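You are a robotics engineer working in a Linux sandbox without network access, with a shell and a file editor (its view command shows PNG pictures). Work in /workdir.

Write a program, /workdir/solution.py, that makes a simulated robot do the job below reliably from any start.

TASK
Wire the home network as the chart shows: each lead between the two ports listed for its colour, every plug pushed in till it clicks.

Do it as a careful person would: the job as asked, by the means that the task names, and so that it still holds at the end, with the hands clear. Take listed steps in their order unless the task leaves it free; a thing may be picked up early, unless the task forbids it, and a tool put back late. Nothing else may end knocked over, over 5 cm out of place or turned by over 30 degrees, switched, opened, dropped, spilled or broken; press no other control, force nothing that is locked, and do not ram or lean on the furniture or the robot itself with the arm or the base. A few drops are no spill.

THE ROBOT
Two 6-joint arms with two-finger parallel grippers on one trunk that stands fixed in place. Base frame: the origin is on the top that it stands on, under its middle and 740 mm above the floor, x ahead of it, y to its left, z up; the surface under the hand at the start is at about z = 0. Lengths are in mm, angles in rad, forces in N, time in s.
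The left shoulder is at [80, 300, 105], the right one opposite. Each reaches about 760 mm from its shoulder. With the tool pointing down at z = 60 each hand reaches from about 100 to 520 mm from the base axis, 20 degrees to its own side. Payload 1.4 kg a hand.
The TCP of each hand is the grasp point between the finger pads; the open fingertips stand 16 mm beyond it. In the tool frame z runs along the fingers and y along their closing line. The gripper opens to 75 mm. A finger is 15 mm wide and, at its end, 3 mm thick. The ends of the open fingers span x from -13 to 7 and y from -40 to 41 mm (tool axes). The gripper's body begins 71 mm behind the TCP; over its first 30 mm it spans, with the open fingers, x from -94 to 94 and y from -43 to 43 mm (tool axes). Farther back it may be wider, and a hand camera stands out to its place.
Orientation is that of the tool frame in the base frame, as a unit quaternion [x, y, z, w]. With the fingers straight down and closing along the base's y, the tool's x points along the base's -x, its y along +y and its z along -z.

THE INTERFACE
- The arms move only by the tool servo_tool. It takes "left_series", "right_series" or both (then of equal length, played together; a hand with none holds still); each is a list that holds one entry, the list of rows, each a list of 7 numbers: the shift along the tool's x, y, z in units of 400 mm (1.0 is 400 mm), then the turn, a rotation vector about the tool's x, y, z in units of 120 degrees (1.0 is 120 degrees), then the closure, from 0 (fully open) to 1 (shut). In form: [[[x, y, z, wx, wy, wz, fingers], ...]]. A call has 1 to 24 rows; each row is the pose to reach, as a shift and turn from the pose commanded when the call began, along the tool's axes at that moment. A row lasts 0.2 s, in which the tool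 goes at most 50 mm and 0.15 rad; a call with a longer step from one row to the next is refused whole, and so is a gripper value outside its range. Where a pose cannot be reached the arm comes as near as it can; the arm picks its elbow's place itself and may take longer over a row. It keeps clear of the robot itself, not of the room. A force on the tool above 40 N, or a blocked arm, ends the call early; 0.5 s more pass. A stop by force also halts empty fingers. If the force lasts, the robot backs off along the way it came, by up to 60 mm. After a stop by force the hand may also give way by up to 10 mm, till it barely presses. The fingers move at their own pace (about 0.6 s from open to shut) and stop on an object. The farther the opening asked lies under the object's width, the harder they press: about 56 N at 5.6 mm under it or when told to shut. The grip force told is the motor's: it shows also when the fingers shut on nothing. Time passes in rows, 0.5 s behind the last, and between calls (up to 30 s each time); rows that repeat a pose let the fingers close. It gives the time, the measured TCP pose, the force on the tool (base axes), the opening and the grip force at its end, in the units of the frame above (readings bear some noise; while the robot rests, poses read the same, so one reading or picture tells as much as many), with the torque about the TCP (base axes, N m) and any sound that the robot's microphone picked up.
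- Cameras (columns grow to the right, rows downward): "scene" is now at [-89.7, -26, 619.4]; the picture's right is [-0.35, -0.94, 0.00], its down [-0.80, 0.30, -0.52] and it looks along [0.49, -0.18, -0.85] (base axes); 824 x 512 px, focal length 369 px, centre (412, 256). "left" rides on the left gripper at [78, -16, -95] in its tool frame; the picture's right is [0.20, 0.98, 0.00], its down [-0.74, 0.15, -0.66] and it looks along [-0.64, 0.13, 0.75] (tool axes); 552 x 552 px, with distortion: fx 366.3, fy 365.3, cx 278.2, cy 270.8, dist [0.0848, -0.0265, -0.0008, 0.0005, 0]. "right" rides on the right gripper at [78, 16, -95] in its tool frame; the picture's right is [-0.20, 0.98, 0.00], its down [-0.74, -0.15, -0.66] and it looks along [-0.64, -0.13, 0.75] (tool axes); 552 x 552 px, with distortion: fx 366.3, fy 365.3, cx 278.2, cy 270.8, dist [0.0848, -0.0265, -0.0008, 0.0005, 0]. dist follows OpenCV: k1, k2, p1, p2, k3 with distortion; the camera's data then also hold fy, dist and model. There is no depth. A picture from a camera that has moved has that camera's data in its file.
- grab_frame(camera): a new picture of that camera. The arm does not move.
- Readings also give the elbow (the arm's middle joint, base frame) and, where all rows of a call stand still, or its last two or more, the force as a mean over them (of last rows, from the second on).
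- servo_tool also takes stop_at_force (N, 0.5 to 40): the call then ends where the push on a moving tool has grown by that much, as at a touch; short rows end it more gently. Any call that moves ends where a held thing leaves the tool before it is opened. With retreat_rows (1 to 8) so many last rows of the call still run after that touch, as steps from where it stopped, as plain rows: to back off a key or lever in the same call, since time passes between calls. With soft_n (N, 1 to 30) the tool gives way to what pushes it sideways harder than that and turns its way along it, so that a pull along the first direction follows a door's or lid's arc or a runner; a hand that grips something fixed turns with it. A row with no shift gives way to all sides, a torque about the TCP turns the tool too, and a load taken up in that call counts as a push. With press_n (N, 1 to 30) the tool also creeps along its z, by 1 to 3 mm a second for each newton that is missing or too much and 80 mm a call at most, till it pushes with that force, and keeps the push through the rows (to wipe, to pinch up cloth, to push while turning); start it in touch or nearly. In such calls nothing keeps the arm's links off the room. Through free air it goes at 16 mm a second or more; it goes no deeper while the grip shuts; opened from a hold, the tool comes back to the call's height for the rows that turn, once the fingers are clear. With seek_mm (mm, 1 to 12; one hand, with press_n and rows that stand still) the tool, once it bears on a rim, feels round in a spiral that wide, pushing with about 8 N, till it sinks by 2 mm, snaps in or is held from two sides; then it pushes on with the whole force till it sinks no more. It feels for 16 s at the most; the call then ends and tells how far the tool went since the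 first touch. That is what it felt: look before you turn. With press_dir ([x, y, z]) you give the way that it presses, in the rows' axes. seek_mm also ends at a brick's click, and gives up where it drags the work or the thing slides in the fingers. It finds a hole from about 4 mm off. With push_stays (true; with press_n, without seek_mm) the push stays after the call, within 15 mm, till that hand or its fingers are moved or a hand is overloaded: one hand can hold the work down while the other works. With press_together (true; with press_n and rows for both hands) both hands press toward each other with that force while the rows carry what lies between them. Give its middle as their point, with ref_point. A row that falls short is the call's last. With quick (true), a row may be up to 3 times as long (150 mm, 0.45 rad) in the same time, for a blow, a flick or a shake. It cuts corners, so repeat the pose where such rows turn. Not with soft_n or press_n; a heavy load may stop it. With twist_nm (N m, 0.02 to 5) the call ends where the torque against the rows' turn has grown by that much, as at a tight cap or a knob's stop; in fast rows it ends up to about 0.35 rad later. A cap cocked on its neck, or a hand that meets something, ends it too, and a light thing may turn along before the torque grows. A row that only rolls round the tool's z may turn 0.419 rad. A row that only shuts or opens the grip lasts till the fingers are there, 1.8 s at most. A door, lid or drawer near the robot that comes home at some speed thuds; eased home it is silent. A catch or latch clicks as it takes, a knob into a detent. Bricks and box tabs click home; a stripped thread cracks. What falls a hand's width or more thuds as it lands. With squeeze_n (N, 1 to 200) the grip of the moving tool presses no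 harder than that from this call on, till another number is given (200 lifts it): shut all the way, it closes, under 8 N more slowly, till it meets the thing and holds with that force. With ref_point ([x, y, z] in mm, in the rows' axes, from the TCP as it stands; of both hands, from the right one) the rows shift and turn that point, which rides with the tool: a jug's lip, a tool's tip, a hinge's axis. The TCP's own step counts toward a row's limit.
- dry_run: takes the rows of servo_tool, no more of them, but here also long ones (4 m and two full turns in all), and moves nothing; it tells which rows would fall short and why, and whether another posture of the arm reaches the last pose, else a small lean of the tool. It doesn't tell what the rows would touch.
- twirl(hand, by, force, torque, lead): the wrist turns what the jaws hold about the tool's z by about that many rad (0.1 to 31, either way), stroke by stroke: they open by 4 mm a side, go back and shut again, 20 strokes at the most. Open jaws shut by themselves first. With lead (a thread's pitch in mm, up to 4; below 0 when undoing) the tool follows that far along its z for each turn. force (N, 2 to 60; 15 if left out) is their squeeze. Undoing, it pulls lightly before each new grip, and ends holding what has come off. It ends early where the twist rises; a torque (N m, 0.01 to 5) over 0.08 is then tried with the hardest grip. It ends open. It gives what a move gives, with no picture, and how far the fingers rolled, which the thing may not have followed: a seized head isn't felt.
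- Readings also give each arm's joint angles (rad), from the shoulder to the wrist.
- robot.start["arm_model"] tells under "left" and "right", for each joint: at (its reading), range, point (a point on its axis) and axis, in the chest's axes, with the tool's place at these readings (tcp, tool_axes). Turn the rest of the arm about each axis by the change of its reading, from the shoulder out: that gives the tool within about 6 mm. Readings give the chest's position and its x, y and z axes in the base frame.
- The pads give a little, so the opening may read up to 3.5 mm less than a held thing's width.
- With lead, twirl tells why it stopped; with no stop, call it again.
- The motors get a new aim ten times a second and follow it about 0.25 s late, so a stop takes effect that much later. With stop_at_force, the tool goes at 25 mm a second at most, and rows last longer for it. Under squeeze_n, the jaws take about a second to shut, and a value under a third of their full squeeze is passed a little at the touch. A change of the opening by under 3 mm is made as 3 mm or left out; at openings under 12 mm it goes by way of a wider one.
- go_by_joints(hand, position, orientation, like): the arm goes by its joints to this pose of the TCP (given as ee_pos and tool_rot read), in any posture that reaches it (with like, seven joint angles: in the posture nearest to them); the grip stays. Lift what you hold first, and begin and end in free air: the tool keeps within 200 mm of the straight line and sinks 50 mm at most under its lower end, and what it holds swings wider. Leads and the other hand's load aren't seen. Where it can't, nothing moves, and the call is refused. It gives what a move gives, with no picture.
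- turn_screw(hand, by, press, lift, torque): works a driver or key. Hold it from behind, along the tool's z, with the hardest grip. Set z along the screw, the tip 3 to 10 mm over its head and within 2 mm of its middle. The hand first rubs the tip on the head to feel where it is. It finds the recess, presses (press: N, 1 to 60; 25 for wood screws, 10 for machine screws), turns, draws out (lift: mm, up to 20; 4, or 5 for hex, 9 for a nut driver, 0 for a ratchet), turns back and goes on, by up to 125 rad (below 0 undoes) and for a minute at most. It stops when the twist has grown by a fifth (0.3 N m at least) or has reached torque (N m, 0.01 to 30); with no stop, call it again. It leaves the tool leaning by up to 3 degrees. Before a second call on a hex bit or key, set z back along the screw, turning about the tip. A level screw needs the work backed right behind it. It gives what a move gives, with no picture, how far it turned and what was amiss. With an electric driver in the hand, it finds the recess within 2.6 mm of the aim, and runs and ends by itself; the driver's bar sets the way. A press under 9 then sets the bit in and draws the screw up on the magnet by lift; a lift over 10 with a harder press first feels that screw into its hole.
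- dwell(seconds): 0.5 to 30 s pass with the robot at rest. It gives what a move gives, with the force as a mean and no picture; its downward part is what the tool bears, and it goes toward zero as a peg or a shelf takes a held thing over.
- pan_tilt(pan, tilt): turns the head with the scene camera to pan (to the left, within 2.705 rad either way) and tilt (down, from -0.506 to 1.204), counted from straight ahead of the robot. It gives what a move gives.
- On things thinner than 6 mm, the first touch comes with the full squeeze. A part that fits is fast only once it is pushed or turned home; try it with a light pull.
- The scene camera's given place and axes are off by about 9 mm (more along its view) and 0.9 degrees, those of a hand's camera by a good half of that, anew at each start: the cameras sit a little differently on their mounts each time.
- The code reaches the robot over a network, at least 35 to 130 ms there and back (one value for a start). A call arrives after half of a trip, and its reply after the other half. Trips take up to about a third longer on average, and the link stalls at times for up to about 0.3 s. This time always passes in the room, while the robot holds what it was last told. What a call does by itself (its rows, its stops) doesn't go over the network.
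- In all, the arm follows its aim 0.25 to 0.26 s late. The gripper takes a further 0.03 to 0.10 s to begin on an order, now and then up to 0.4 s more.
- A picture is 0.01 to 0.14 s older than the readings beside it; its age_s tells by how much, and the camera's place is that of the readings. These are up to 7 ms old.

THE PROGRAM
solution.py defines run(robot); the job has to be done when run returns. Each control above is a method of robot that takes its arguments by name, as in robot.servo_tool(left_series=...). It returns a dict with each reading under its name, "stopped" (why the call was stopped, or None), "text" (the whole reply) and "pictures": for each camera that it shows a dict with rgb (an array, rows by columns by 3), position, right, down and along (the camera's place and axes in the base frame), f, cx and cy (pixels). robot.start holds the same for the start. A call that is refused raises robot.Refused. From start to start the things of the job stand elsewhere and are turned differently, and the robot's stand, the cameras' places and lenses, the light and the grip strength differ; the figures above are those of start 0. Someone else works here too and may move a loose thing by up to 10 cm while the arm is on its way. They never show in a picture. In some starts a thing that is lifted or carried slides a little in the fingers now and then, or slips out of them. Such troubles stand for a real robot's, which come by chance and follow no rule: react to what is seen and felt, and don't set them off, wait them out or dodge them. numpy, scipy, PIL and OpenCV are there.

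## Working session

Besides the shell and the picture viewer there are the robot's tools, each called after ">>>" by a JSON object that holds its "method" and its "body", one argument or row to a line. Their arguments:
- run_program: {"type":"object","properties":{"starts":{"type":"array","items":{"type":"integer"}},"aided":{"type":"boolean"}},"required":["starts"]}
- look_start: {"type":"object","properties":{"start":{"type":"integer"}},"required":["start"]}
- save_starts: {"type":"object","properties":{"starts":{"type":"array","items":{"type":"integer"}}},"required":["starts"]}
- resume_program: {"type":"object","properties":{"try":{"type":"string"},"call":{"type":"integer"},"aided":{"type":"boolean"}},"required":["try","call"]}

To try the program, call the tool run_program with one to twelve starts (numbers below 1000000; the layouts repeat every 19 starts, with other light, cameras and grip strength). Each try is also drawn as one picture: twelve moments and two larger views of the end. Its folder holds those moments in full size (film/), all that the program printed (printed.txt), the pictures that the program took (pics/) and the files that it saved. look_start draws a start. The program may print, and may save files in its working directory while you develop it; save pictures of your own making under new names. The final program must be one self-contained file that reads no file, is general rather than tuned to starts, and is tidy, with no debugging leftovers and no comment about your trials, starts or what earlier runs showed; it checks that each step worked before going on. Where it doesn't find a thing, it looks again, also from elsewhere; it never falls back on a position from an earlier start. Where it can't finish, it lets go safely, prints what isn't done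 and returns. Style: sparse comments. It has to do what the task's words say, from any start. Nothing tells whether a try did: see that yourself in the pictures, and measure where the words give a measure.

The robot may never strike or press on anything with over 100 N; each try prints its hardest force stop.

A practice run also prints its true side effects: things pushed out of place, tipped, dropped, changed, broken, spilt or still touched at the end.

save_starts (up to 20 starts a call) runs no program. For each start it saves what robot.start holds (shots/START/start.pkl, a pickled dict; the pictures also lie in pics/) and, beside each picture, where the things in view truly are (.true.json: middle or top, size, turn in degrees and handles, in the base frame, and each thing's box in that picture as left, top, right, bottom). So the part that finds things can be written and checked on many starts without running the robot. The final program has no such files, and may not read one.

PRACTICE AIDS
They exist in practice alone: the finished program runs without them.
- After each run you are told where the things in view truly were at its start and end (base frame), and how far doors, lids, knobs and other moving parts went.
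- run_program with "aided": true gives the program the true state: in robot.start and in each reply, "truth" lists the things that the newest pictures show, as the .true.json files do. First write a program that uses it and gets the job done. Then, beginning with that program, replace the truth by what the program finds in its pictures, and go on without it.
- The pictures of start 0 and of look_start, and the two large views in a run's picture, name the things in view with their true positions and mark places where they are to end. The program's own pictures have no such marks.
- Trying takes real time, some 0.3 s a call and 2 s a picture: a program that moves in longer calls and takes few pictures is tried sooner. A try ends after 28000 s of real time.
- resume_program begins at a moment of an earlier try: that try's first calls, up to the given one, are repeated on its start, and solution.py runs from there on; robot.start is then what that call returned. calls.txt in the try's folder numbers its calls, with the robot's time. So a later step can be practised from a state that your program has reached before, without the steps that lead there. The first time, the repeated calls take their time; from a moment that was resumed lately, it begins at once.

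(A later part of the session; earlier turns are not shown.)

View /workdir/runs/029_start5/film.png

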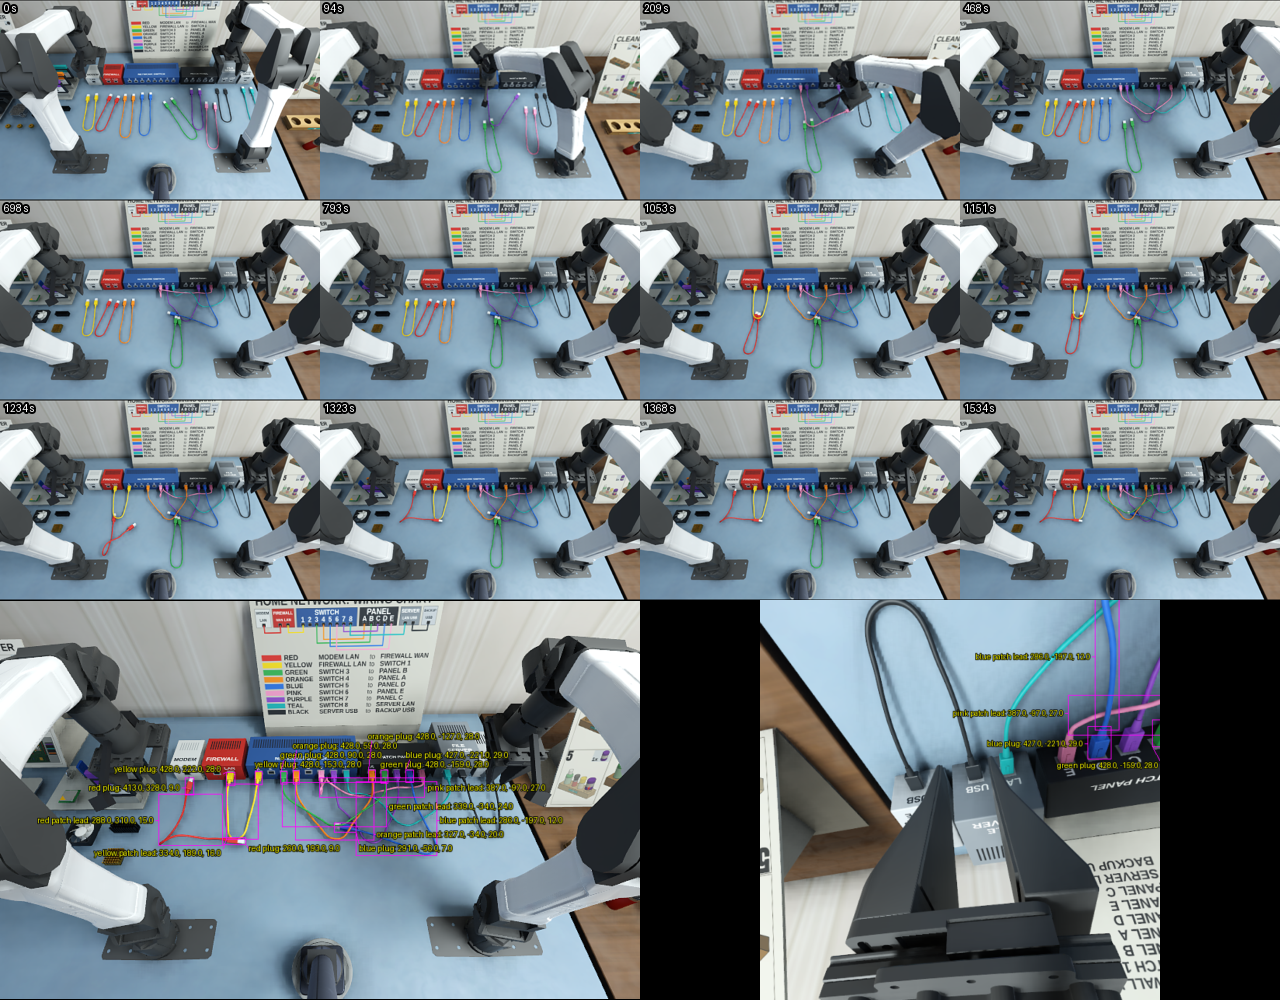

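```bash
cd /workdir && grep -v -E "fit_plug|overview|finger_places|refit|offset|rock.*[0-9] $| locate [a-z]*$|grip|clear" runs/029_start5/trace.txt | cut -c1-170 | head -330
```

```text
 210   31   locate -> (<-108.3 -60.2 3.7 | 29 -2 -2>,<-92.4 -94.7 7.3 | 28 -1 0>) 
 210   31   move_plug green <-108.3 -60.2 3.7 | 29 -2 -2> <-92.4 -94.7 7.3 | 28 -1 0> <-108.3 -60.2 3.7 | 0 0 0> (purple,pink,black,teal,blue,orange)
 213   31    pick R green <-108.3 -60.2 3.7 | 29 -2 -2> (0.52,0.00)
 227   54    lay R <-180.0 -64.0 6.0 | 0 0 0>
 252   59   locate -> (<-186.1 -61.8 5.0 | 2 -2 0>,<-174.3 -93.2 3.6 | 5 -1 0>) 
 252   59  plug_end purple 0 0
 273   59   locate -> (<-30.6 -197.8 5.9 | -4 -2 1>,<-32.7 -238.1 5.3 | -4 -2 0>) 
 273   59   landing purple switch 7 <-32.7 -238.1 5.3 | -4 -2 0> -> (<-39.5 -252.3 5.3 | -46 0 0>,True) 
 273   59   pick R purple <-30.6 -197.8 5.9 | -4 -2 1> (0.52,0.00)
 287   78   plug_in R switch 7
 300   98    rock R switch 7 26 11.00 -> True -410.0 snap
 303  103  plug_end purple 0 0
 322  103   locate -> (<-34.5 -240.7 4.5 | -40 -3 2>) 
 322  103   pick R purple <-34.5 -240.7 4.5 | -40 -3 2> (0.52,0.00)
 336  119   plug_in R panel C
 348  136    rock R panel C 26 11.00 -> True -397.0 snap
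 354  141  plug_end pink 0 0
 369  141   locate -> (<-112.5 -258.3 4.6 | -7 -1 0>,<-119.1 -297.9 5.9 | -8 -1 -1>) 
 369  141   landing pink switch 6 <-119.1 -297.9 5.9 | -8 -1 -1> -> (<-136.5 -316.5 5.9 | -79 0 0>,True) 
 369  141   pick R pink <-112.5 -258.3 4.6 | -7 -1 0> (0.52,0.00)
 383  159   plug_in R switch 6
 406  195    rock R switch 6 24 11.00 -> True -306.0 snap
 409  200  plug_end pink 0 0
 430  200   locate -> (<-125.6 -288.0 3.4 | -69 2 3>) 
 430  200   pick R pink <-125.6 -288.0 3.4 | -69 2 3> (0.52,0.00)
 445  220   plug_in R panel E
 459  235    rock R panel E 18 11.00 -> True -348.0 snap
 462  240  plug_end teal 0 0
 477  240   locate -> (<-23.7 -455.0 5.5 | -4 -3 3>,<-27.1 -495.6 5.4 | -5 -2 -0>) 
 477  240   landing teal switch 8 <-27.1 -495.6 5.4 | -5 -2 -0> -> (<-94.9 -372.3 5.4 | -69 0 0>,True) 
 477  240   pick R teal <-23.7 -455.0 5.5 | -4 -3 3> (0.52,0.00)
 491  257   plug_in R switch 8
 503  273    rock R switch 8 26 11.00 -> True -407.0 snap
 509  278  plug_end black 1 0
 522  278   locate -> (<-30.0 -325.5 3.1 | -3 1 0>,<-33.6 -365.8 3.4 | -9 0 0>) 
 522  278   landing black backup USB <-30.0 -325.5 3.1 | -3 1 0> -> (<-38.6 -306.8 3.1 | 52 0 0>,True) 
 522  278   pick R black <-33.6 -365.8 3.4 | -9 0 0> (0.52,0.00)
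 536  296   plug_in R backup USB
 565  339    rock R backup USB 24 6.10 -> True -400.0 snap
 568  344  plug_end black 1 0
 581  344   locate -> (<-42.7 -345.6 1.2 | 39 0 3>) 
 581  344   pick R black <-42.7 -345.6 1.2 | 39 0 3> (0.52,0.00)
 595  361   plug_in R server USB
 636  419    rock R server USB 24 6.10 -> True -413.0 snap
 642  424  plug_end teal 0 0
 651  424   locate -> (<-98.2 -342.0 4.7 | -63 -3 4>) 
 651  424   pick R teal <-98.2 -342.0 4.7 | -63 -3 4> (0.52,0.00)
 666  445   plug_in R server LAN
 678  462    rock R server LAN 26 11.00 -> True -399.0 snap
 684  466  plug_end blue 1 0
 707  466   locate -> (<-55.0 44.5 4.6 | -1 -2 1>,<-58.1 4.2 7.1 | -1 -1 1>) 
 707  466   landing blue panel D <-55.0 44.5 4.6 | -1 -2 1> -> (<-95.2 -3.4 4.6 | 69 0 0>,True) 
 708  474   pick R blue <-58.1 4.2 7.1 | -1 -1 1> (0.52,0.00)
 723  490   plug_in R panel D
 735  507    rock R panel D 26 11.00 -> True -407.0 snap
 738  511  plug_end blue 1 0
 759  511   locate -> (<-110.2 -69.5 3.7 | 61 2 0>) 
 760  520   pick R blue <-110.2 -69.5 3.7 | 61 2 0> (0.52,0.00)
 777  538   plug_in R switch 5
 778  540    regain R
 800  570     play -> False STOP stopped in row 6 (right hand): the arm was blocked (hand on something outside); the commanded pose is now the measured one
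 803  577     regain R
 804  580   plug_in MISHAP the arm was stopped
 804  580  plug_end MISHAP the arm was stopped
 804  580  plug_end blue 1 1
 826  580   locate -> (<-142.8 -77.8 3.7 | 73 2 -0>) 
 826  580   pick R blue <-142.8 -77.8 3.7 | 73 2 -0> (0.52,0.00)
 831  580   pick MISHAP no room for the fingers
 831  580   move_plug blue <-142.8 -77.8 3.7 | 73 2 -0> None <-45.0 -0.6 6.0 | 35 0 0>
 834  580    pick R blue <-142.8 -77.8 3.7 | 73 2 -0> (0.52,0.00)
 839  580    pick MISHAP no room for the fingers
 839  580   move_plug MISHAP no room for the fingers
 839  580  plug_end MISHAP no room for the fingers
 839  580  plug_end blue 1 2
 858  580   locate -> (<-142.8 -77.9 3.6 | 74 2 -1>) 
 858  580   move_plug blue <-142.8 -77.9 3.6 | 74 2 -1> None <-45.0 -0.6 6.0 | 35 0 0>
 861  580    pick R blue <-142.8 -77.9 3.6 | 74 2 -1> (0.52,0.00)
 866  580    pick MISHAP no room for the fingers
 866  580   move_plug MISHAP no room for the fingers
 866  580  plug_end MISHAP no room for the fingers
 866  580  plug_end blue 1 3
 886  580   locate -> (<-142.8 -77.7 3.7 | 73 2 -1>) 
 886  580   pick R blue <-142.8 -77.7 3.7 | 73 2 -1> (0.52,0.00)
 891  580   pick MISHAP no room for the fingers
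 891  580   move_plug blue <-142.8 -77.7 3.7 | 73 2 -1> None <-45.0 -0.6 6.0 | 35 0 0>
 894  580    pick R blue <-142.8 -77.7 3.7 | 73 2 -1> (0.52,0.00)
 899  580    pick MISHAP no room for the fingers
 899  580   move_plug MISHAP no room for the fingers
 899  580  plug_end MISHAP no room for the fingers
 899  580  plug_end blue 1 4
 919  580   locate -> (<-143.1 -77.8 3.8 | 73 2 -1>) 
 919  580   pick R blue <-143.1 -77.8 3.8 | 73 2 -1> (0.52,0.00)
 924  580   pick MISHAP no room for the fingers
 924  580   move_plug blue <-143.1 -77.8 3.8 | 73 2 -1> None <-45.0 -0.6 6.0 | 35 0 0>
 927  580    pick R blue <-143.1 -77.8 3.8 | 73 2 -1> (0.52,0.00)
 932  580    pick MISHAP no room for the fingers
 932  580   move_plug MISHAP no room for the fingers
 932  580  plug_end MISHAP no room for the fingers
 932  580  plug_end blue 1 5
 952  580   locate -> (<-143.1 -77.8 3.9 | 73 2 -2>) 
 952  580   pick R blue <-143.1 -77.8 3.9 | 73 2 -2> (0.52,0.00)
 957  580   pick MISHAP no room for the fingers
 957  580   move_plug blue <-143.1 -77.8 3.9 | 73 2 -2> None <-45.0 -0.6 6.0 | 35 0 0>
 960  580    pick R blue <-143.1 -77.8 3.9 | 73 2 -2> (0.52,0.00)
 965  580    pick MISHAP no room for the fingers
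 965  580   move_plug MISHAP no room for the fingers
 965  580  plug_end MISHAP no room for the fingers
 965  580  plug_end blue 1 6
 983  580   locate -> (<-142.8 -77.7 3.8 | 73 2 -2>) 
 983  580   move_plug blue <-142.8 -77.7 3.8 | 73 2 -2> None <-45.0 -0.6 6.0 | 35 0 0>
 986  580    pick R blue <-142.8 -77.7 3.8 | 73 2 -2> (0.52,0.00)
 991  580    pick MISHAP no room for the fingers
 991  580   move_plug MISHAP no room for the fingers
 991  580  plug_end MISHAP no room for the fingers
 991  580  plug_end blue 1 7
1011  580   locate -> (<-142.7 -77.9 3.4 | 73 2 -0>) 
1011  580   pick R blue <-142.7 -77.9 3.4 | 73 2 -0> (0.52,0.00)
1016  580   pick MISHAP no room for the fingers
1016  580   move_plug blue <-142.7 -77.9 3.4 | 73 2 -0> None <-45.0 -0.6 6.0 | 35 0 0>
1019  580    pick R blue <-142.7 -77.9 3.4 | 73 2 -0> (0.52,0.00)
1024  580    pick MISHAP no room for the fingers
1024  580   move_plug MISHAP no room for the fingers
1024  580  plug_end MISHAP no room for the fingers
1024  580  plug_end blue 1 8
1044  580   locate -> (<-142.9 -77.8 3.5 | 73 2 -2>) 
1044  580   pick R blue <-142.9 -77.8 3.5 | 73 2 -2> (0.52,0.00)
1049  580   pick MISHAP no room for the fingers
1049  580   move_plug blue <-142.9 -77.8 3.5 | 73 2 -2> None <-45.0 -0.6 6.0 | 35 0 0>
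1052  580    pick R blue <-142.9 -77.8 3.5 | 73 2 -2> (0.52,0.00)
1057  580    pick MISHAP no room for the fingers
1057  580   move_plug MISHAP no room for the fingers
1057  580  plug_end MISHAP no room for the fingers
1079  580   locate -> (<-143.1 -77.7 3.8 | 73 2 -1>) 
1079  580   move_plug blue <-143.1 -77.7 3.8 | 73 2 -1> None <-143.1 -77.7 3.8 | 73 2 -1> (orange,yellow,red,green)
1082  580    pick R blue <-143.1 -77.7 3.8 | 73 2 -1> (0.52,0.00)
1087  580    pick MISHAP no room for the fingers
1087  580   move_plug MISHAP no room for the fingers
1107  580   locate -> (<-143.2 -78.0 3.7 | 73 2 -2>) 
1107  580   move_plug blue <-143.2 -78.0 3.7 | 73 2 -2> None <-143.2 -78.0 3.7 | 73 2 -2> (orange,yellow,red,green)
1110  580    pick R blue <-143.2 -78.0 3.7 | 73 2 -2> (0.52,0.00)
1115  580    pick MISHAP no room for the fingers
1115  580   move_plug MISHAP no room for the fingers
1135  580   locate -> (<-143.0 -77.7 3.5 | 73 2 -1>) 
1135  580   move_plug blue <-143.0 -77.7 3.5 | 73 2 -1> None <-143.0 -77.7 3.5 | 73 2 -1> (orange,yellow,red,green)
1138  580    pick R blue <-143.0 -77.7 3.5 | 73 2 -1> (0.52,0.00)
1143  580    pick MISHAP no room for the fingers
1143  580   move_plug MISHAP no room for the fingers
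1164  580   locate -> (<-142.9 -77.8 3.5 | 73 2 -2>) 
1164  580   move_plug blue <-142.9 -77.8 3.5 | 73 2 -2> None <-142.9 -77.8 3.5 | 73 2 -2> (orange,yellow,red,green)
1167  580    pick R blue <-142.9 -77.8 3.5 | 73 2 -2> (0.52,0.00)
1172  580    pick MISHAP no room for the fingers
1172  580   move_plug MISHAP no room for the fingers
1172  580  plug_end orange 1 0
1198  580   locate -> (<-63.8 127.0 5.2 | -0 -2 -0>,<-63.8 86.7 5.2 | -0 -2 1>) 
1198  580   landing orange panel A <-63.8 127.0 5.2 | -0 -2 -0> -> (<-98.6 91.5 5.2 | 70 0 0>,True) 
1199  825   pick R orange <-63.8 86.7 5.2 | -0 -2 1> (0.52,0.00)
1214  842   plug_in R panel A
1240  881    rock R panel A 24 11.00 -> True -381.0 snap
1243  885  plug_end orange 1 0
1264  885   locate -> (<-83.2 56.5 6.9 | 61 -1 0>) 
1264  885   pick L orange <-83.2 56.5 6.9 | 61 -1 0> (0.52,0.00)
1278  905   plug_in L switch 4
1289  918    rock L switch 4 18 11.00 -> True -264.0 snap
1318  922   locate -> (<-62.4 197.4 4.1 | -15 -2 -0>,<-73.7 158.3 4.6 | -14 -2 -0>) 
1318  922   move_plug red <-73.7 158.3 4.6 | -14 -2 -0> <-62.4 197.4 4.1 | -15 -2 -0> <-62.4 153.4 4.1 | 0 0 0> (yellow)
1321  922    pick L red <-73.7 158.3 4.6 | -14 -2 -0> (0.52,0.00)
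1335  942    lay L <-172.0 152.0 6.0 | 0 0 0>
1354  948   locate -> (<-156.2 203.3 5.0 | 10 -2 -0>,<-152.4 159.0 5.1 | 7 -2 1>) 
1354  948  plug_end yellow 1 0
1364  948   locate -> (<-65.0 309.0 5.9 | 6 -2 -0>,<-59.8 269.3 6.3 | 6 -2 0>) 
1364  948   landing yellow switch 1 <-65.0 309.0 5.9 | 6 -2 -0> -> (<-79.8 327.4 5.9 | 71 0 0>,True) 
1364  948   pick L yellow <-59.8 269.3 6.3 | 6 -2 0> (0.52,0.00)
1378  966   plug_in L switch 1
1401 1003    rock L switch 1 24 11.00 -> True -367.0 snap
1404 1008  plug_end yellow 1 0
1414 1008   locate -> (<-76.2 289.0 6.0 | 53 -2 1>) 
1414 1008   pick L yellow <-76.2 289.0 6.0 | 53 -2 1> (0.52,0.00)
1428 1025   plug_in L firewall LAN
1441 1047    rock L firewall LAN 26 11.00 -> True -383.0 snap
1447 1051  plug_end red 0 0
1457 1051   locate -> (<-135.7 156.0 4.1 | -10 -2 0>,<-142.0 144.5 4.6 | 1 -1 0>) 
1457 1051   landing red modem LAN <-142.0 144.5 4.6 | 1 -1 0> -> (<-168.5 111.2 4.6 | -98 0 0>,True) 
1457 1051   pick L red <-135.7 156.0 4.1 | -10 -2 0> (0.52,0.00)
1461 1051   pick MISHAP no room for the fingers
1461 1051   move_plug red <-135.7 156.0 4.1 | -10 -2 0> <-142.0 144.5 4.6 | 1 -1 0> <-135.7 181.0 6.0 | 0 0 0>
1464 1051    pick L red <-135.7 156.0 4.1 | -10 -2 0> (0.52,0.00)
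1469 1070     play -> True SHORT ached as far as the arm can: row 8 (row 8: the arm would meet the robot's body; short by 4.0 mm and 0.0 rad) right_ee_pos: [309.3, -346.9
1472 1074  plug_end red 0 1
1482 1074   locate -> (<-137.4 153.9 4.4 | -5 -2 1>,<-142.9 141.8 5.9 | 3 -1 2>) 
1482 1074   landing red modem LAN <-142.9 141.8 5.9 | 3 -1 2> -> (<-169.0 111.3 5.9 | -98 0 0>,True) 
1482 1074   pick L red <-137.4 153.9 4.4 | -5 -2 1> (0.52,0.00)
1486 1074   pick MISHAP no room for the fingers
1486 1074   move_plug red <-137.4 153.9 4.4 | -5 -2 1> <-142.9 141.8 5.9 | 3 -1 2> <-137.4 178.9 6.0 | 0 0 0>
1489 1074    pick L red <-137.4 153.9 4.4 | -5 -2 1> (0.52,0.00)
1497 1095  plug_end red 0 2
1507 1095   locate -> (<-137.7 156.9 4.8 | -5 -2 -1>,<-142.9 142.2 5.8 | 3 -1 3>) 
1507 1095   landing red modem LAN <-142.9 142.2 5.8 | 3 -1 3> -> (<-168.9 111.3 5.8 | -98 0 0>,True) 
1507 1095   move_plug red <-137.7 156.9 4.8 | -5 -2 -1> <-142.9 142.2 5.8 | 3 -1 3> <-137.7 181.9 6.0 | 0 0 0>
1510 1095    pick L red <-137.7 156.9 4.8 | -5 -2 -1> (0.52,0.00)
1518 1112  plug_end red 0 3
1528 1112   locate -> (<-138.6 158.7 5.7 | -5 -1 0>,<-143.7 142.0 6.8 | 3 -1 1>) 
1528 1112   landing red modem LAN <-143.7 142.0 6.8 | 3 -1 1> -> (<-169.9 111.5 6.8 | -98 0 0>,True) 
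1528 1112   pick L red <-138.6 158.7 5.7 | -5 -1 0> (0.52,0.00)
1540 1129  plug_end red 0 4
1547 1129   locate -> (<-134.7 168.9 5.0 | -3 -1 0>,<-141.0 134.4 5.6 | 1 -2 2>) 
1547 1129   landing red firewall WAN <-134.7 168.9 5.0 | -3 -1 0> -> (<-170.4 77.1 5.0 | -98 0 0>,False) 
1547 1129   move_plug red <-134.7 168.9 5.0 | -3 -1 0> <-141.0 134.4 5.6 | 1 -2 2> <-200.0 420.4 6.0 | 69 0 0>
1550 1129    pick L red <-134.7 168.9 5.0 | -3 -1 0> (0.52,0.00)
1558 1146  plug_end red 0 5
1565 1146   locate -> (<-134.6 170.3 4.6 | -2 -1 -0>,<-140.8 134.1 5.1 | 1 -2 2>) 
1565 1146   landing red firewall WAN <-134.6 170.3 4.6 | -2 -1 -0> -> (<-170.5 77.1 4.6 | -98 0 0>,False) 
1565 1146   move_plug red <-134.6 170.3 4.6 | -2 -1 -0> <-140.8 134.1 5.1 | 1 -2 2> <-200.0 420.4 6.0 | 69 0 0>
1568 1146    pick L red <-134.6 170.3 4.6 | -2 -1 -0> (0.52,0.00)
1576 1163  plug_end red 0 6
1583 1163   locate -> (<-135.3 170.5 5.3 | -1 -1 1>,<-140.8 134.0 5.1 | 1 -2 2>) 
1583 1163   landing red firewall WAN <-135.3 170.5 5.3 | -1 -1 1> -> (<-172.3 77.4 5.3 | -99 0 0>,False) 
1583 1163   move_plug red <-135.3 170.5 5.3 | -1 -1 1> <-140.8 134.0 5.1 | 1 -2 2> <-200.0 420.4 6.0 | 69 0 0>
1586 1163    pick L red <-135.3 170.5 5.3 | -1 -1 1> (0.52,0.00)
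1594 1181  plug_end red 0 7
1601 1181   locate -> (<-135.0 159.7 4.7 | -3 -2 -0>,<-141.1 134.1 5.4 | 1 -2 1>) 
1601 1181   landing red firewall WAN <-135.0 159.7 4.7 | -3 -2 -0> -> (<-168.1 76.8 4.7 | -98 0 0>,False) 
1601 1181   move_plug red <-135.0 159.7 4.7 | -3 -2 -0> <-141.1 134.1 5.4 | 1 -2 1> <-200.0 420.4 6.0 | 69 0 0>
1604 1181    pick L red <-135.0 159.7 4.7 | -3 -2 -0> (0.52,0.00)
1612 1198  plug_end red 0 8
1619 1198   locate -> (<-135.0 158.9 4.4 | -3 -2 -1>,<-141.7 134.2 6.0 | 1 -1 2>) 
1619 1198   landing red modem LAN <-141.7 134.2 6.0 | 1 -1 2> -> (<-166.5 111.0 6.0 | -97 0 0>,False) 
1619 1198   move_plug red <-141.7 134.2 6.0 | 1 -1 2> <-135.0 158.9 4.4 | -3 -2 -1> <-200.0 84.8 6.0 | -25 0 0>
1622 1198    pick L red <-141.7 134.2 6.0 | 1 -1 2> (0.52,0.00)
1630 1216    lay L <-200.0 88.0 6.0 | -25 0 0>
1631 1218     regain L
1634 1225  plug_end red 0 8
1729 1225   locate -> (<-143.5 165.4 2.8 | 2 2 -5>,<-194.1 64.2 -0.7 | -50 -2 -3>) 
1729 1225   landing red modem LAN <-194.1 64.2 -0.7 | -50 -2 -3> -> (<-214.8 60.5 -0.7 | -108 0 0>,True) 
1729 1225   pick L red <-143.5 165.4 2.8 | 2 2 -5> (0.52,0.00)
1744 1263   plug_in L modem LAN
1766 1295     regain L
1767 1299   plug_in MISHAP the plug slipped out
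1767 1299  plug_end MISHAP the plug slipped out
1790 1299   locate -> (<-143.2 -77.9 3.5 | 73 2 -2>) 
1790 1299   move_plug blue <-143.2 -77.9 3.5 | 73 2 -2> None <-143.2 -77.9 3.5 | 73 2 -2> (green)
1793 1299    pick R blue <-143.2 -77.9 3.5 | 73 2 -2> (0.52,0.00)
1798 1299    pick MISHAP no room for the fingers
1798 1299   move_plug MISHAP no room for the fingers
1818 1299   locate -> (<-143.3 -78.1 3.6 | 73 3 -1>) 
1818 1299   move_plug blue <-143.3 -78.1 3.6 | 73 3 -1> None <-143.3 -78.1 3.6 | 73 3 -1> (green)
1821 1299    pick R blue <-143.3 -78.1 3.6 | 73 3 -1> (0.52,0.00)
1826 1299    pick MISHAP no room for the fingers
1826 1299   move_plug MISHAP no room for the fingers
1844 1299   locate -> (<-143.3 -77.8 3.8 | 73 2 -2>) 
1844 1299   move_plug blue <-143.3 -77.8 3.8 | 73 2 -2> None <-143.3 -77.8 3.8 | 73 2 -2> (green)
1847 1299    pick R blue <-143.3 -77.8 3.8 | 73 2 -2> (0.52,0.00)
1852 1299    pick MISHAP no room for the fingers
1852 1299   move_plug MISHAP no room for the fingers
1871 1299   locate -> (<-143.0 -78.1 3.2 | 73 2 -2>) 
1871 1299   move_plug blue <-143.0 -78.1 3.2 | 73 2 -2> None <-143.0 -78.1 3.2 | 73 2 -2> (green)
1874 1299    pick R blue <-143.0 -78.1 3.2 | 73 2 -2> (0.52,0.00)
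1879 1299    pick MISHAP no room for the fingers
1879 1299   move_plug MISHAP no room for the fingers
1879 1299  plug_end green 1 0
1898 1299   locate -> (<-163.0 -115.6 4.9 | -9 -1 -1>,<-166.9 -126.3 4.4 | 3 -2 0>) 
1898 1299   landing green panel B <-163.0 -115.6 4.9 | -9 -1 -1> -> (<-180.7 15.7 4.9 | 88 0 0>,False) 
1898 1299   move_plug green <-163.0 -115.6 4.9 | -9 -1 -1> <-166.9 -126.3 4.4 | 3 -2 0> <-200.0 40.8 6.0 | 38 0 0>
1901 1299    pick R green <-163.0 -115.6 4.9 | -9 -1 -1> (0.52,0.00)
1909 1383    lay R <-200.0 40.0 6.0 | 38 0 0>
1912 1388  plug_end green 1 0
1931 1388   locate -> (<-197.8 41.0 3.2 | 38 -2 -0>,<-157.1 -127.9 -0.0 | -1 2 -3>) 
1931 1388   landing green panel B <-197.8 41.0 3.2 | 38 -2 -0> -> (<-218.0 49.2 3.2 | 98 0 0>,True) 
1931 1388   pick R green <-157.1 -127.9 -0.0 | -1 2 -3> (0.52,0.00)
1935 1388   pick MISHAP the plug is not there
1935 1388  plug_end MISHAP the plug is not there
1935 1388  plug_end green 1 1
1955 1388   locate -> (<-199.5 40.1 4.2 | 38 -2 -1>,<-158.1 -126.7 3.1 | -1 1 -7>) 
1955 1388   landing green panel B <-199.5 40.1 4.2 | 38 -2 -1> -> (<-219.9 48.4 4.2 | 98 0 0>,True) 
1955 1388   pick R green <-158.1 -126.7 3.1 | -1 1 -7> (0.52,0.00)
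1959 1388   pick MISHAP the plug is not there
1959 1388  plug_end MISHAP the plug is not there
1959 1388  plug_end green 1 2
1979 1388   locate -> (<-199.3 40.1 3.8 | 38 -2 -0>,<-160.5 -126.7 3.7 | 1 -3 -6>) 
1979 1388   landing green panel B <-199.3 40.1 3.8 | 38 -2 -0> -> (<-219.7 48.3 3.8 | 98 0 0>,True) 
1979 1388   move_plug green <-160.5 -126.7 3.7 | 1 -3 -6> <-199.3 40.1 3.8 | 38 -2 -0> <-160.5 -151.7 6.0 | 0 0 0>
1982 1388    pick R green <-160.5 -126.7 3.7 | 1 -3 -6> (0.52,0.00)
1990 1421  plug_end green 1 3
2008 1421   locate -> (<-198.2 40.8 3.4 | 38 -2 -0>,<-161.5 -124.2 2.8 | -4 1 -0>) 
2008 1421   landing green panel B <-198.2 40.8 3.4 | 38 -2 -0> -> (<-218.4 49.0 3.4 | 98 0 0>,True) 
2008 1421   pick R green <-161.5 -124.2 2.8 | -4 1 -0> (0.52,0.00)
2022 1436   plug_in R panel B
2034 1453    rock R panel B 26 11.00 -> True -431.0 snap
2037 1457  plug_end green 1 3
2059 1457   locate -> (<-203.4 22.6 5.8 | 94 -1 2>) 
2060 1466   pick R green <-203.4 22.6 5.8 | 94 -1 2> (0.52,0.00)
2075 1484   plug_in R switch 3
2104 1526    rock R switch 3 24 11.00 -> True -262.0 snap
```

```bash
cd /workdir && awk '$1>=759 && $1<=840' runs/029_start5/trace.txt | cut -c1-170; cat dev/view.py dev/ov2.py dev/pv.py dev/an21.py
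```

```text
 759  511    fit_plug -> (<-112.2 -74.5 3.1 | 62 0 -1>,.,27/75) 
 759  511   locate -> (<-110.2 -69.5 3.7 | 61 2 0>) 
 760  520   pick R blue <-110.2 -69.5 3.7 | 61 2 0> (0.52,0.00)
 765  520    fit_plug -> (<-111.3 -71.3 4.7 | 59 2 -1>,.,51/52) 
 765  520    finger_places -> (0,-7.00,38.80,4.51) 
 770  520    fit_plug -> (<-111.0 -71.3 4.4 | 60 3 -2>,.,48/51) 
 771  533    grip R 0 5 -> True w 13.2
 774  533     fit_plug -> (<-103.1 -69.8 6.6 | 62 2 -1>,.,11/30) 
 775  533     fit_plug -> (<-98.4 -62.5 3.9 | 60 -14 -1>,.,24/36) 
 775  533    refit R -> 0.67 held <42.1 0.6 2.9 | -1 -15 -0>
 777  538   plug_in R switch 5
 778  540    regain R
 782  540      fit_plug -> (<-17.9 -46.8 21.6 | 1 2 -6>,.,0/41) 
 783  540      fit_plug -> (<-17.9 -46.8 21.6 | 1 2 -6>,.,0/41) 
 783  540     refit R -> 0.00 held <42.1 0.6 2.9 | -1 -15 -0>
 783  540    offset R switch 5 -> [-17.93 -31.20 -6.33] 
 786  540    offset R switch 5 -> [-9.99 -29.05 -4.82] 
 789  540    offset R switch 5 -> [-9.62 -28.32 -4.16] 
 792  540    offset R switch 5 -> [-0.69 -25.96 -4.77] 
 795  540    offset R switch 5 -> [3.80 -26.82 -6.27] 
 796  564    rock R switch 5 12 5 2 -> True -236.0 
 798  564    offset R switch 5 -> [16.50 -25.40 -3.32] 
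 799  568    rock R switch 5 18 11.00 -> True -330.0 
 800  570     play -> False STOP stopped in row 6 (right hand): the arm was blocked (hand on something outside); the commanded pose is now the measured one
 800  570    rock R switch 5 26 11.00 -> False 0.0 
 801  571    regrip R switch 5 0.77
 803  577     regain R
 804  580    regrip MISHAP the arm was stopped
 804  580   plug_in MISHAP the arm was stopped
 804  580  plug_end MISHAP the arm was stopped
 804  580  plug_end blue 1 1
 804  580   locate blue
 807  580    overview  -> None k=806
 811  580    fit_plug -> (<-162.6 -115.2 5.2 | -9 -2 -0>,.,50/62) 
 812  580    fit_plug -> (<-166.6 -126.3 4.6 | 3 -2 -0>,.,44/63) 
 813  580    fit_plug -> (<-162.8 -115.2 5.5 | -9 -3 -0>,.,51/62) 
 814  580    fit_plug -> (<-167.0 -126.2 5.1 | 3 -2 -1>,.,44/63) 
 815  580    fit_plug -> (<-166.7 -126.2 4.7 | 3 -2 -0>,.,44/63) 
 816  580    fit_plug -> (<-162.7 -115.2 5.3 | -9 -2 0>,.,52/62) 
 817  580    fit_plug -> (<-162.8 -115.2 5.5 | -9 -2 0>,.,51/62) 
 818  580    fit_plug -> (<-164.0 -113.7 6.0 | 30 -0 1>,.,16/65) 
 819  580    fit_plug -> (<-166.8 -126.2 4.8 | 3 -2 -0>,.,44/63) 
 820  580    fit_plug -> (<-142.8 -77.8 3.7 | 73 2 -0>,.,62/68) 
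 821  580    fit_plug -> (<-142.7 -77.8 3.6 | 73 2 -0>,.,62/67) 
 822  580    fit_plug -> (<-142.7 -77.7 3.6 | 73 2 -0>,.,62/67) 
 823  580    fit_plug -> (<-142.9 -77.8 3.8 | 73 2 0>,.,62/68) 
 824  580    fit_plug -> (<-173.1 -129.1 5.7 | -131 -1 0>,.,16/79) 
 825  580    fit_plug -> (<-142.6 -77.7 3.5 | 73 2 -0>,.,62/67) 
 826  580    fit_plug -> (<-173.2 -130.2 4.5 | -134 -0 -1>,.,14/79) 
 826  580   locate -> (<-142.8 -77.8 3.7 | 73 2 -0>) 
 826  580   pick R blue <-142.8 -77.8 3.7 | 73 2 -0> (0.52,0.00)
 831  580    fit_plug -> (<-142.2 -79.0 4.4 | 71 3 -2>,.,51/55) 
 831  580    finger_places -> (0,-13.75,25.30,-1.70) 
 831  580   pick MISHAP no room for the fingers
 831  580   move_plug blue <-142.8 -77.8 3.7 | 73 2 -0> None <-45.0 -0.6 6.0 | 35 0 0>
 834  580    overview  -> None k=833
 834  580    pick R blue <-142.8 -77.8 3.7 | 73 2 -0> (0.52,0.00)
 839  580     fit_plug -> (<-142.0 -78.7 3.6 | 72 3 -1>,.,51/55) 
 839  580     finger_places -> (0,-13.75,25.30,-1.70) 
 839  580    pick MISHAP no room for the fingers
 839  580   move_plug MISHAP no room for the fingers
 839  580  plug_end MISHAP no room for the fingers
 839  580  plug_end blue 1 2
 839  580   locate blue
import cv2,numpy as np,sys,glob,pickle
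import os
_c={}
def log(run):
    if run not in _c:
        f=open(glob.glob(f'/workdir/runs/{run}*')[0]+'/log.pkl','rb');L=[]
        try:
            while 1: L.append(pickle.load(f))
        except (EOFError,pickle.UnpicklingError): pass
        _c[run]=L[0] if isinstance(L[0],list) else L
    return _c[run]
def pic(run,k,cam=None):
    P=log(run)[k][2]['pictures']
    p=P[cam] if cam else list(P.values())[0]
    if p['rgb'].ndim<3: p={**p,'rgb':cv2.imdecode(p['rgb'],1)}
    return p
def img(run,k,cam=None):
    im=pic(run,k,cam)['rgb'][:,:,::-1]
    return np.ascontiguousarray(im[::-1,::-1] if im.shape[0]==552 else im)
def crop(im,x,y,w,h,s):
    return cv2.resize(im[y:y+h,x:x+w],None,fx=s,fy=s,interpolation=cv2.INTER_CUBIC)
def tile(ims,cols,out='/workdir/v/m.png',labels=None):
    H=max(i.shape[0] for i in ims);W=max(i.shape[1] for i in ims)
    ims=[cv2.copyMakeBorder(i,0,H-i.shape[0],0,W-i.shape[1],0) for i in ims]
    if labels:
        for i,l in zip(ims,labels): cv2.putText(i,str(l),(5,20),0,0.6,(0,255,255),2)
    while len(ims)%cols: ims.append(np.zeros_like(ims[0]))
    cv2.imwrite(out,np.vstack([np.hstack(ims[i:i+cols]) for i in range(0,len(ims),cols)]))
if __name__=='__main__':
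    run=sys.argv[1];cols=int(sys.argv[2]);sc=float(sys.argv[3]);ks=[]
    for a in sys.argv[4:]:
        if '-' in a: lo,hi=map(int,a.split('-')); ks+=[k for k in range(lo,min(hi+1,len(log(run)))) if log(run)[k][2].get('pictures')]
        else: ks.append(int(a))
    ims=[img(run,k) for k in ks]
    ims=[cv2.resize(i,None,fx=sc*552/i.shape[1],fy=sc*552/i.shape[1],interpolation=cv2.INTER_AREA) for i in ims]
    tile(ims,cols,labels=ks)
from view import *
import sys
from sol import *
def overlay(run,k,zoom=None,size=None):
    L=log(run)
    while L[k][0]!='grab_frame':k-=1
    v=View(pic(run,k));im=img(run,k).copy();S=3
    notes=[e[2] for e in L if e[0]=='note' and e[1]==k];plugs=[e[2] for e in L if e[0]=='plug' and e[1]==k]
    im=cv2.resize(im,None,fx=S,fy=S,interpolation=cv2.INTER_CUBIC)
    def dots(P,c):
        for u in v.project(P):
            if np.all(np.abs(u)<2000): cv2.circle(im,tuple(np.round((u+.5)*S-.5).astype(int)),1,c,-1)
    c=None
    for n in notes[:1]:
        v.T=n['T'];dots(ROW_EDGES[:,:3],(0,255,0))
        if n['held'] is not None and not plugs:
            P=v.T@inv(n['mount'])@n['held'];c=v.project(carry(P,[(-15,0,0)]))[0]
            col=[e[2]['colour'] for e in L[:k] if e[0]=='plug'][-1];dots(carry(P,plug_outline(shape_of(col),inv(v.T)@P)[:,:3]),(0,255,255))
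        dots(carry(v.T@inv(n['mount']),finger_outline(n['width'])[:,:3]),(255,0,255))
    for p in plugs:
        v.T=p['T'];dots(carry(p['P'],plug_outline(shape_of(p['colour']),inv(v.T)@p['P'])[:,:3]),(0,0,255) if p['colour'] not in('red','orange') else (255,255,0));c=v.project(carry(p['P'],[(-15,0,0)]))[0]
    if zoom and c is not None:
        x,y=np.clip(np.round(c-zoom/2).astype(int),0,552-zoom)*S;im=im[y:y+zoom*S,x:x+zoom*S]
    return cv2.resize(im,(size,size),interpolation=cv2.INTER_AREA)
if __name__=='__main__':
    run,cols,zoom,size=sys.argv[1],int(sys.argv[2]),int(sys.argv[3]),int(sys.argv[4]);ks=sys.argv[5:]
    tile([overlay(*((a.split(':')[0],int(a.split(':')[1])) if ':' in a else (run,int(a))),zoom,size) for a in ks],cols,labels=ks)
# python3 pv.py RUN cols size  k[:x,y,z[:halfpx]] ... crops about a row-frame point (or whole picture)
from view import *
from sol import *
import sys
def crop_at(run,k,pt=None,half=70,size=400):
    L=log(run)
    while L[k][0]!='grab_frame':k-=1
    v=View(pic(run,k));im=img(run,k)
    if pt is None: return cv2.resize(im,(size,round(size*im.shape[0]/im.shape[1])),interpolation=cv2.INTER_AREA if size<im.shape[1] else cv2.INTER_CUBIC)
    n=[e[2] for e in L if e[0]=='note' and (e[1]==k or (e[1]=='scene' and not v.on_hand))][0];v.T=n['T']
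    c=v.project(np.array([pt],float))[0];x,y=np.clip(np.round(c-half).astype(int),0,np.array(im.shape[1::-1])-2*half)
    return cv2.resize(im[y:y+2*half,x:x+2*half],(size,size),interpolation=cv2.INTER_CUBIC)
if __name__=='__main__':
    run,cols,size=sys.argv[1],int(sys.argv[2]),int(sys.argv[3]);ims=[]
    for a in sys.argv[4:]:
        r=run
        if '/' in a: r,a=a.split('/')
        p=a.split(':');ims.append(crop_at(r,int(p[0]),[float(x) for x in p[1].split(',')] if len(p)>1 else None,int(p[2]) if len(p)>2 else 70,size))
    tile(ims,cols,labels=[a.split(':')[0] for a in sys.argv[4:]])
from view import *
from sol import *
import sys
np.set_printoptions(precision=1,suppress=True,linewidth=200)
run=sys.argv[1];L=log(run)
notes={e[1]:e[2] for e in L if e[0]=='note' and e[1]!='scene'}
for a in sys.argv[2:]:
    lo,hi=map(int,a.split('-'))
    for k in range(lo,hi+1):
        e=L[k]
        if e[0]=='grab_frame' and k in notes:
            n=notes[k];T=n['T']@inv(n['mount'])
            P=carry(T,[(5,0,16),(-5,0,16),(-16,0,4.6),(-45.7,0,-38)])
            f=lambda z:np.interp(z,P[1:,2],P[1:,0])
            print(k,'tilt %.1f'%(np.arcsin(T[0,2])/DEG),'yaw %.1f roll %.1f'%(np.arctan2(-T[0,1],T[1,1])/DEG,np.arcsin(T[2,1])/DEG),'corner',P[0],'front@54 %.1f @83 %.1f'%(f(54),f(83)),'heard',e[2].get('heard'))
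        elif e[0]=='servo_tool':
            s='left' if 'left_series' in e[1] else 'right';r=e[2]
            print(k,'   ',len(e[1][s+'_series'][0]),'F',np.array(r[s+'_ft_force']),'T',np.round(np.array(r[s+'_ft_torque'])*10,1),'pos',np.array(r[s+'_ee_pos']),'w',r[s+'_width'],r.get('heard'),r['stopped'])
```

```bash
cd /workdir/dev && python3 ov2.py 029_start5 4 552 400 759 765 770 774 781 786 798 831
```

```text
(no output)
```

View /workdir/v/m.png

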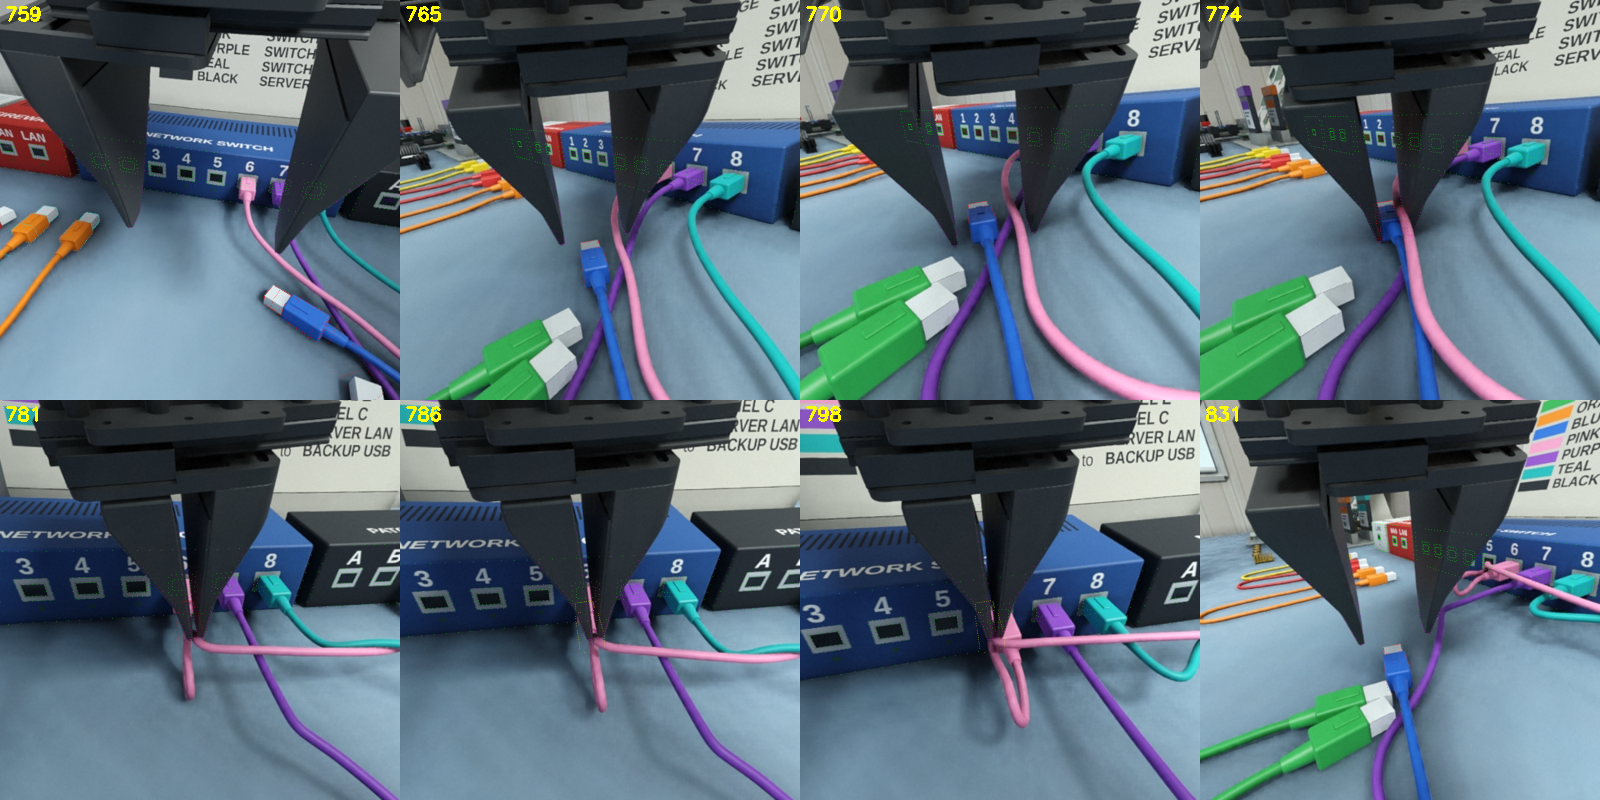

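```bash
cd /workdir && awk '$1>=1457 && $1<=1770' runs/029_start5/trace.txt | grep -v -E "fit_plug|overview|landing|plug_end| locate" | cut -c1-170; cd dev; python3 ov2.py 029_start5 4 300 400 1461 1469 1494 1515 1532 1537 1555 1591
```

```text
1457 1051   pick L red <-135.7 156.0 4.1 | -10 -2 0> (0.52,0.00)
1461 1051    finger_places -> (0,3.25,18.30,-0.75) 
1461 1051   pick MISHAP no room for the fingers
1461 1051   move_plug red <-135.7 156.0 4.1 | -10 -2 0> <-142.0 144.5 4.6 | 1 -1 0> <-135.7 181.0 6.0 | 0 0 0>
1464 1051    pick L red <-135.7 156.0 4.1 | -10 -2 0> (0.52,0.00)
1468 1051     finger_places -> (-36,0.00,16.80,5.46) 
1469 1070     play -> True SHORT ached as far as the arm can: row 8 (row 8: the arm would meet the robot's body; short by 4.0 mm and 0.0 rad) right_ee_pos: [309.3, -346.9
1470 1071     grip L 0 5 -> True w 0.0
1472 1074    pick MISHAP the grip missed
1472 1074   move_plug MISHAP the grip missed
1482 1074   pick L red <-137.4 153.9 4.4 | -5 -2 1> (0.52,0.00)
1486 1074    finger_places -> (0,3.25,18.30,-0.75) 
1486 1074   pick MISHAP no room for the fingers
1486 1074   move_plug red <-137.4 153.9 4.4 | -5 -2 1> <-142.9 141.8 5.9 | 3 -1 2> <-137.4 178.9 6.0 | 0 0 0>
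1489 1074    pick L red <-137.4 153.9 4.4 | -5 -2 1> (0.52,0.00)
1493 1074     finger_places -> (-31,0.25,17.30,5.46) 
1495 1093     grip L 0 5 -> True w 2.3
1497 1095    pick MISHAP the grip missed
1497 1095   move_plug MISHAP the grip missed
1507 1095   move_plug red <-137.7 156.9 4.8 | -5 -2 -1> <-142.9 142.2 5.8 | 3 -1 3> <-137.7 181.9 6.0 | 0 0 0>
1510 1095    pick L red <-137.7 156.9 4.8 | -5 -2 -1> (0.52,0.00)
1514 1095     finger_places -> (-31,0.25,17.30,5.46) 
1516 1110     grip L 0 5 -> True w 1.4
1518 1112    pick MISHAP the grip missed
1518 1112   move_plug MISHAP the grip missed
1528 1112   pick L red <-138.6 158.7 5.7 | -5 -1 0> (0.52,0.00)
1532 1112    finger_places -> (-2,2.25,20.30,1.16) 
1538 1126    grip L 0 5 -> True w 0.0
1540 1129   pick MISHAP the grip missed
1547 1129   move_plug red <-134.7 168.9 5.0 | -3 -1 0> <-141.0 134.4 5.6 | 1 -2 2> <-200.0 420.4 6.0 | 69 0 0>
1550 1129    pick L red <-134.7 168.9 5.0 | -3 -1 0> (0.52,0.00)
1554 1129     finger_places -> (-31,0.00,16.80,5.46) 
1556 1144     grip L 0 5 -> True w 2.5
1558 1146    pick MISHAP the grip missed
1558 1146   move_plug MISHAP the grip missed
1565 1146   move_plug red <-134.6 170.3 4.6 | -2 -1 -0> <-140.8 134.1 5.1 | 1 -2 2> <-200.0 420.4 6.0 | 69 0 0>
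1568 1146    pick L red <-134.6 170.3 4.6 | -2 -1 -0> (0.52,0.00)
1572 1146     finger_places -> (-31,0.00,16.80,5.46) 
1574 1161     grip L 0 5 -> True w 1.4
1576 1163    pick MISHAP the grip missed
1576 1163   move_plug MISHAP the grip missed
1583 1163   move_plug red <-135.3 170.5 5.3 | -1 -1 1> <-140.8 134.0 5.1 | 1 -2 2> <-200.0 420.4 6.0 | 69 0 0>
1586 1163    pick L red <-135.3 170.5 5.3 | -1 -1 1> (0.52,0.00)
1590 1163     finger_places -> (-36,0.00,16.80,5.46) 
1592 1178     grip L 0 5 -> True w 0.0
1594 1181    pick MISHAP the grip missed
1594 1181   move_plug MISHAP the grip missed
1601 1181   move_plug red <-135.0 159.7 4.7 | -3 -2 -0> <-141.1 134.1 5.4 | 1 -2 1> <-200.0 420.4 6.0 | 69 0 0>
1604 1181    pick L red <-135.0 159.7 4.7 | -3 -2 -0> (0.52,0.00)
1608 1181     finger_places -> (-31,0.00,16.80,5.46) 
1610 1195     grip L 0 5 -> True w 2.3
1612 1198    pick MISHAP the grip missed
1612 1198   move_plug MISHAP the grip missed
1619 1198   move_plug red <-141.7 134.2 6.0 | 1 -1 2> <-135.0 158.9 4.4 | -3 -2 -1> <-200.0 84.8 6.0 | -25 0 0>
1622 1198    pick L red <-141.7 134.2 6.0 | 1 -1 2> (0.52,0.00)
1626 1198     finger_places -> (-36,0.00,16.80,5.46) 
1628 1212     grip L 0 5 -> True w 2.9
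1630 1216    lay L <-200.0 88.0 6.0 | -25 0 0>
1631 1218     regain L
1729 1225   pick L red <-143.5 165.4 2.8 | 2 2 -5> (0.52,0.00)
1733 1225    finger_places -> (0,0.00,24.80,5.46) 
1738 1259    grip L 0 5 -> True w 11.2
1742 1259    refit L -> 0.71 held <34.8 -0.2 6.6 | -1 -10 0>
1744 1263   plug_in L modem LAN
1748 1263     refit L -> 0.68 held <34.8 -0.2 6.7 | -1 -11 0>
1748 1263    offset L modem LAN -> [-10.98 0.99 -3.19] 
1751 1263    offset L modem LAN -> [6.18 3.49 -1.51] 
1752 1272    rock L modem LAN 12 5 2 -> True -257.0 
1754 1272    offset L modem LAN -> [7.30 2.86 -2.74] 
1755 1276    rock L modem LAN 18 11.00 -> True -391.0 
1756 1280    rock L modem LAN 26 11.00 -> True -422.0 
1757 1284    rock L modem LAN 26 11.00 -> True -423.0 
1758 1286    regrip L modem LAN 0.77
1764 1295     grip L 0 5 -> True w 0.0
1766 1295     regain L
1767 1299    regrip MISHAP the plug slipped out
1767 1299   plug_in MISHAP the plug slipped out
1767 1299  clear 9
```

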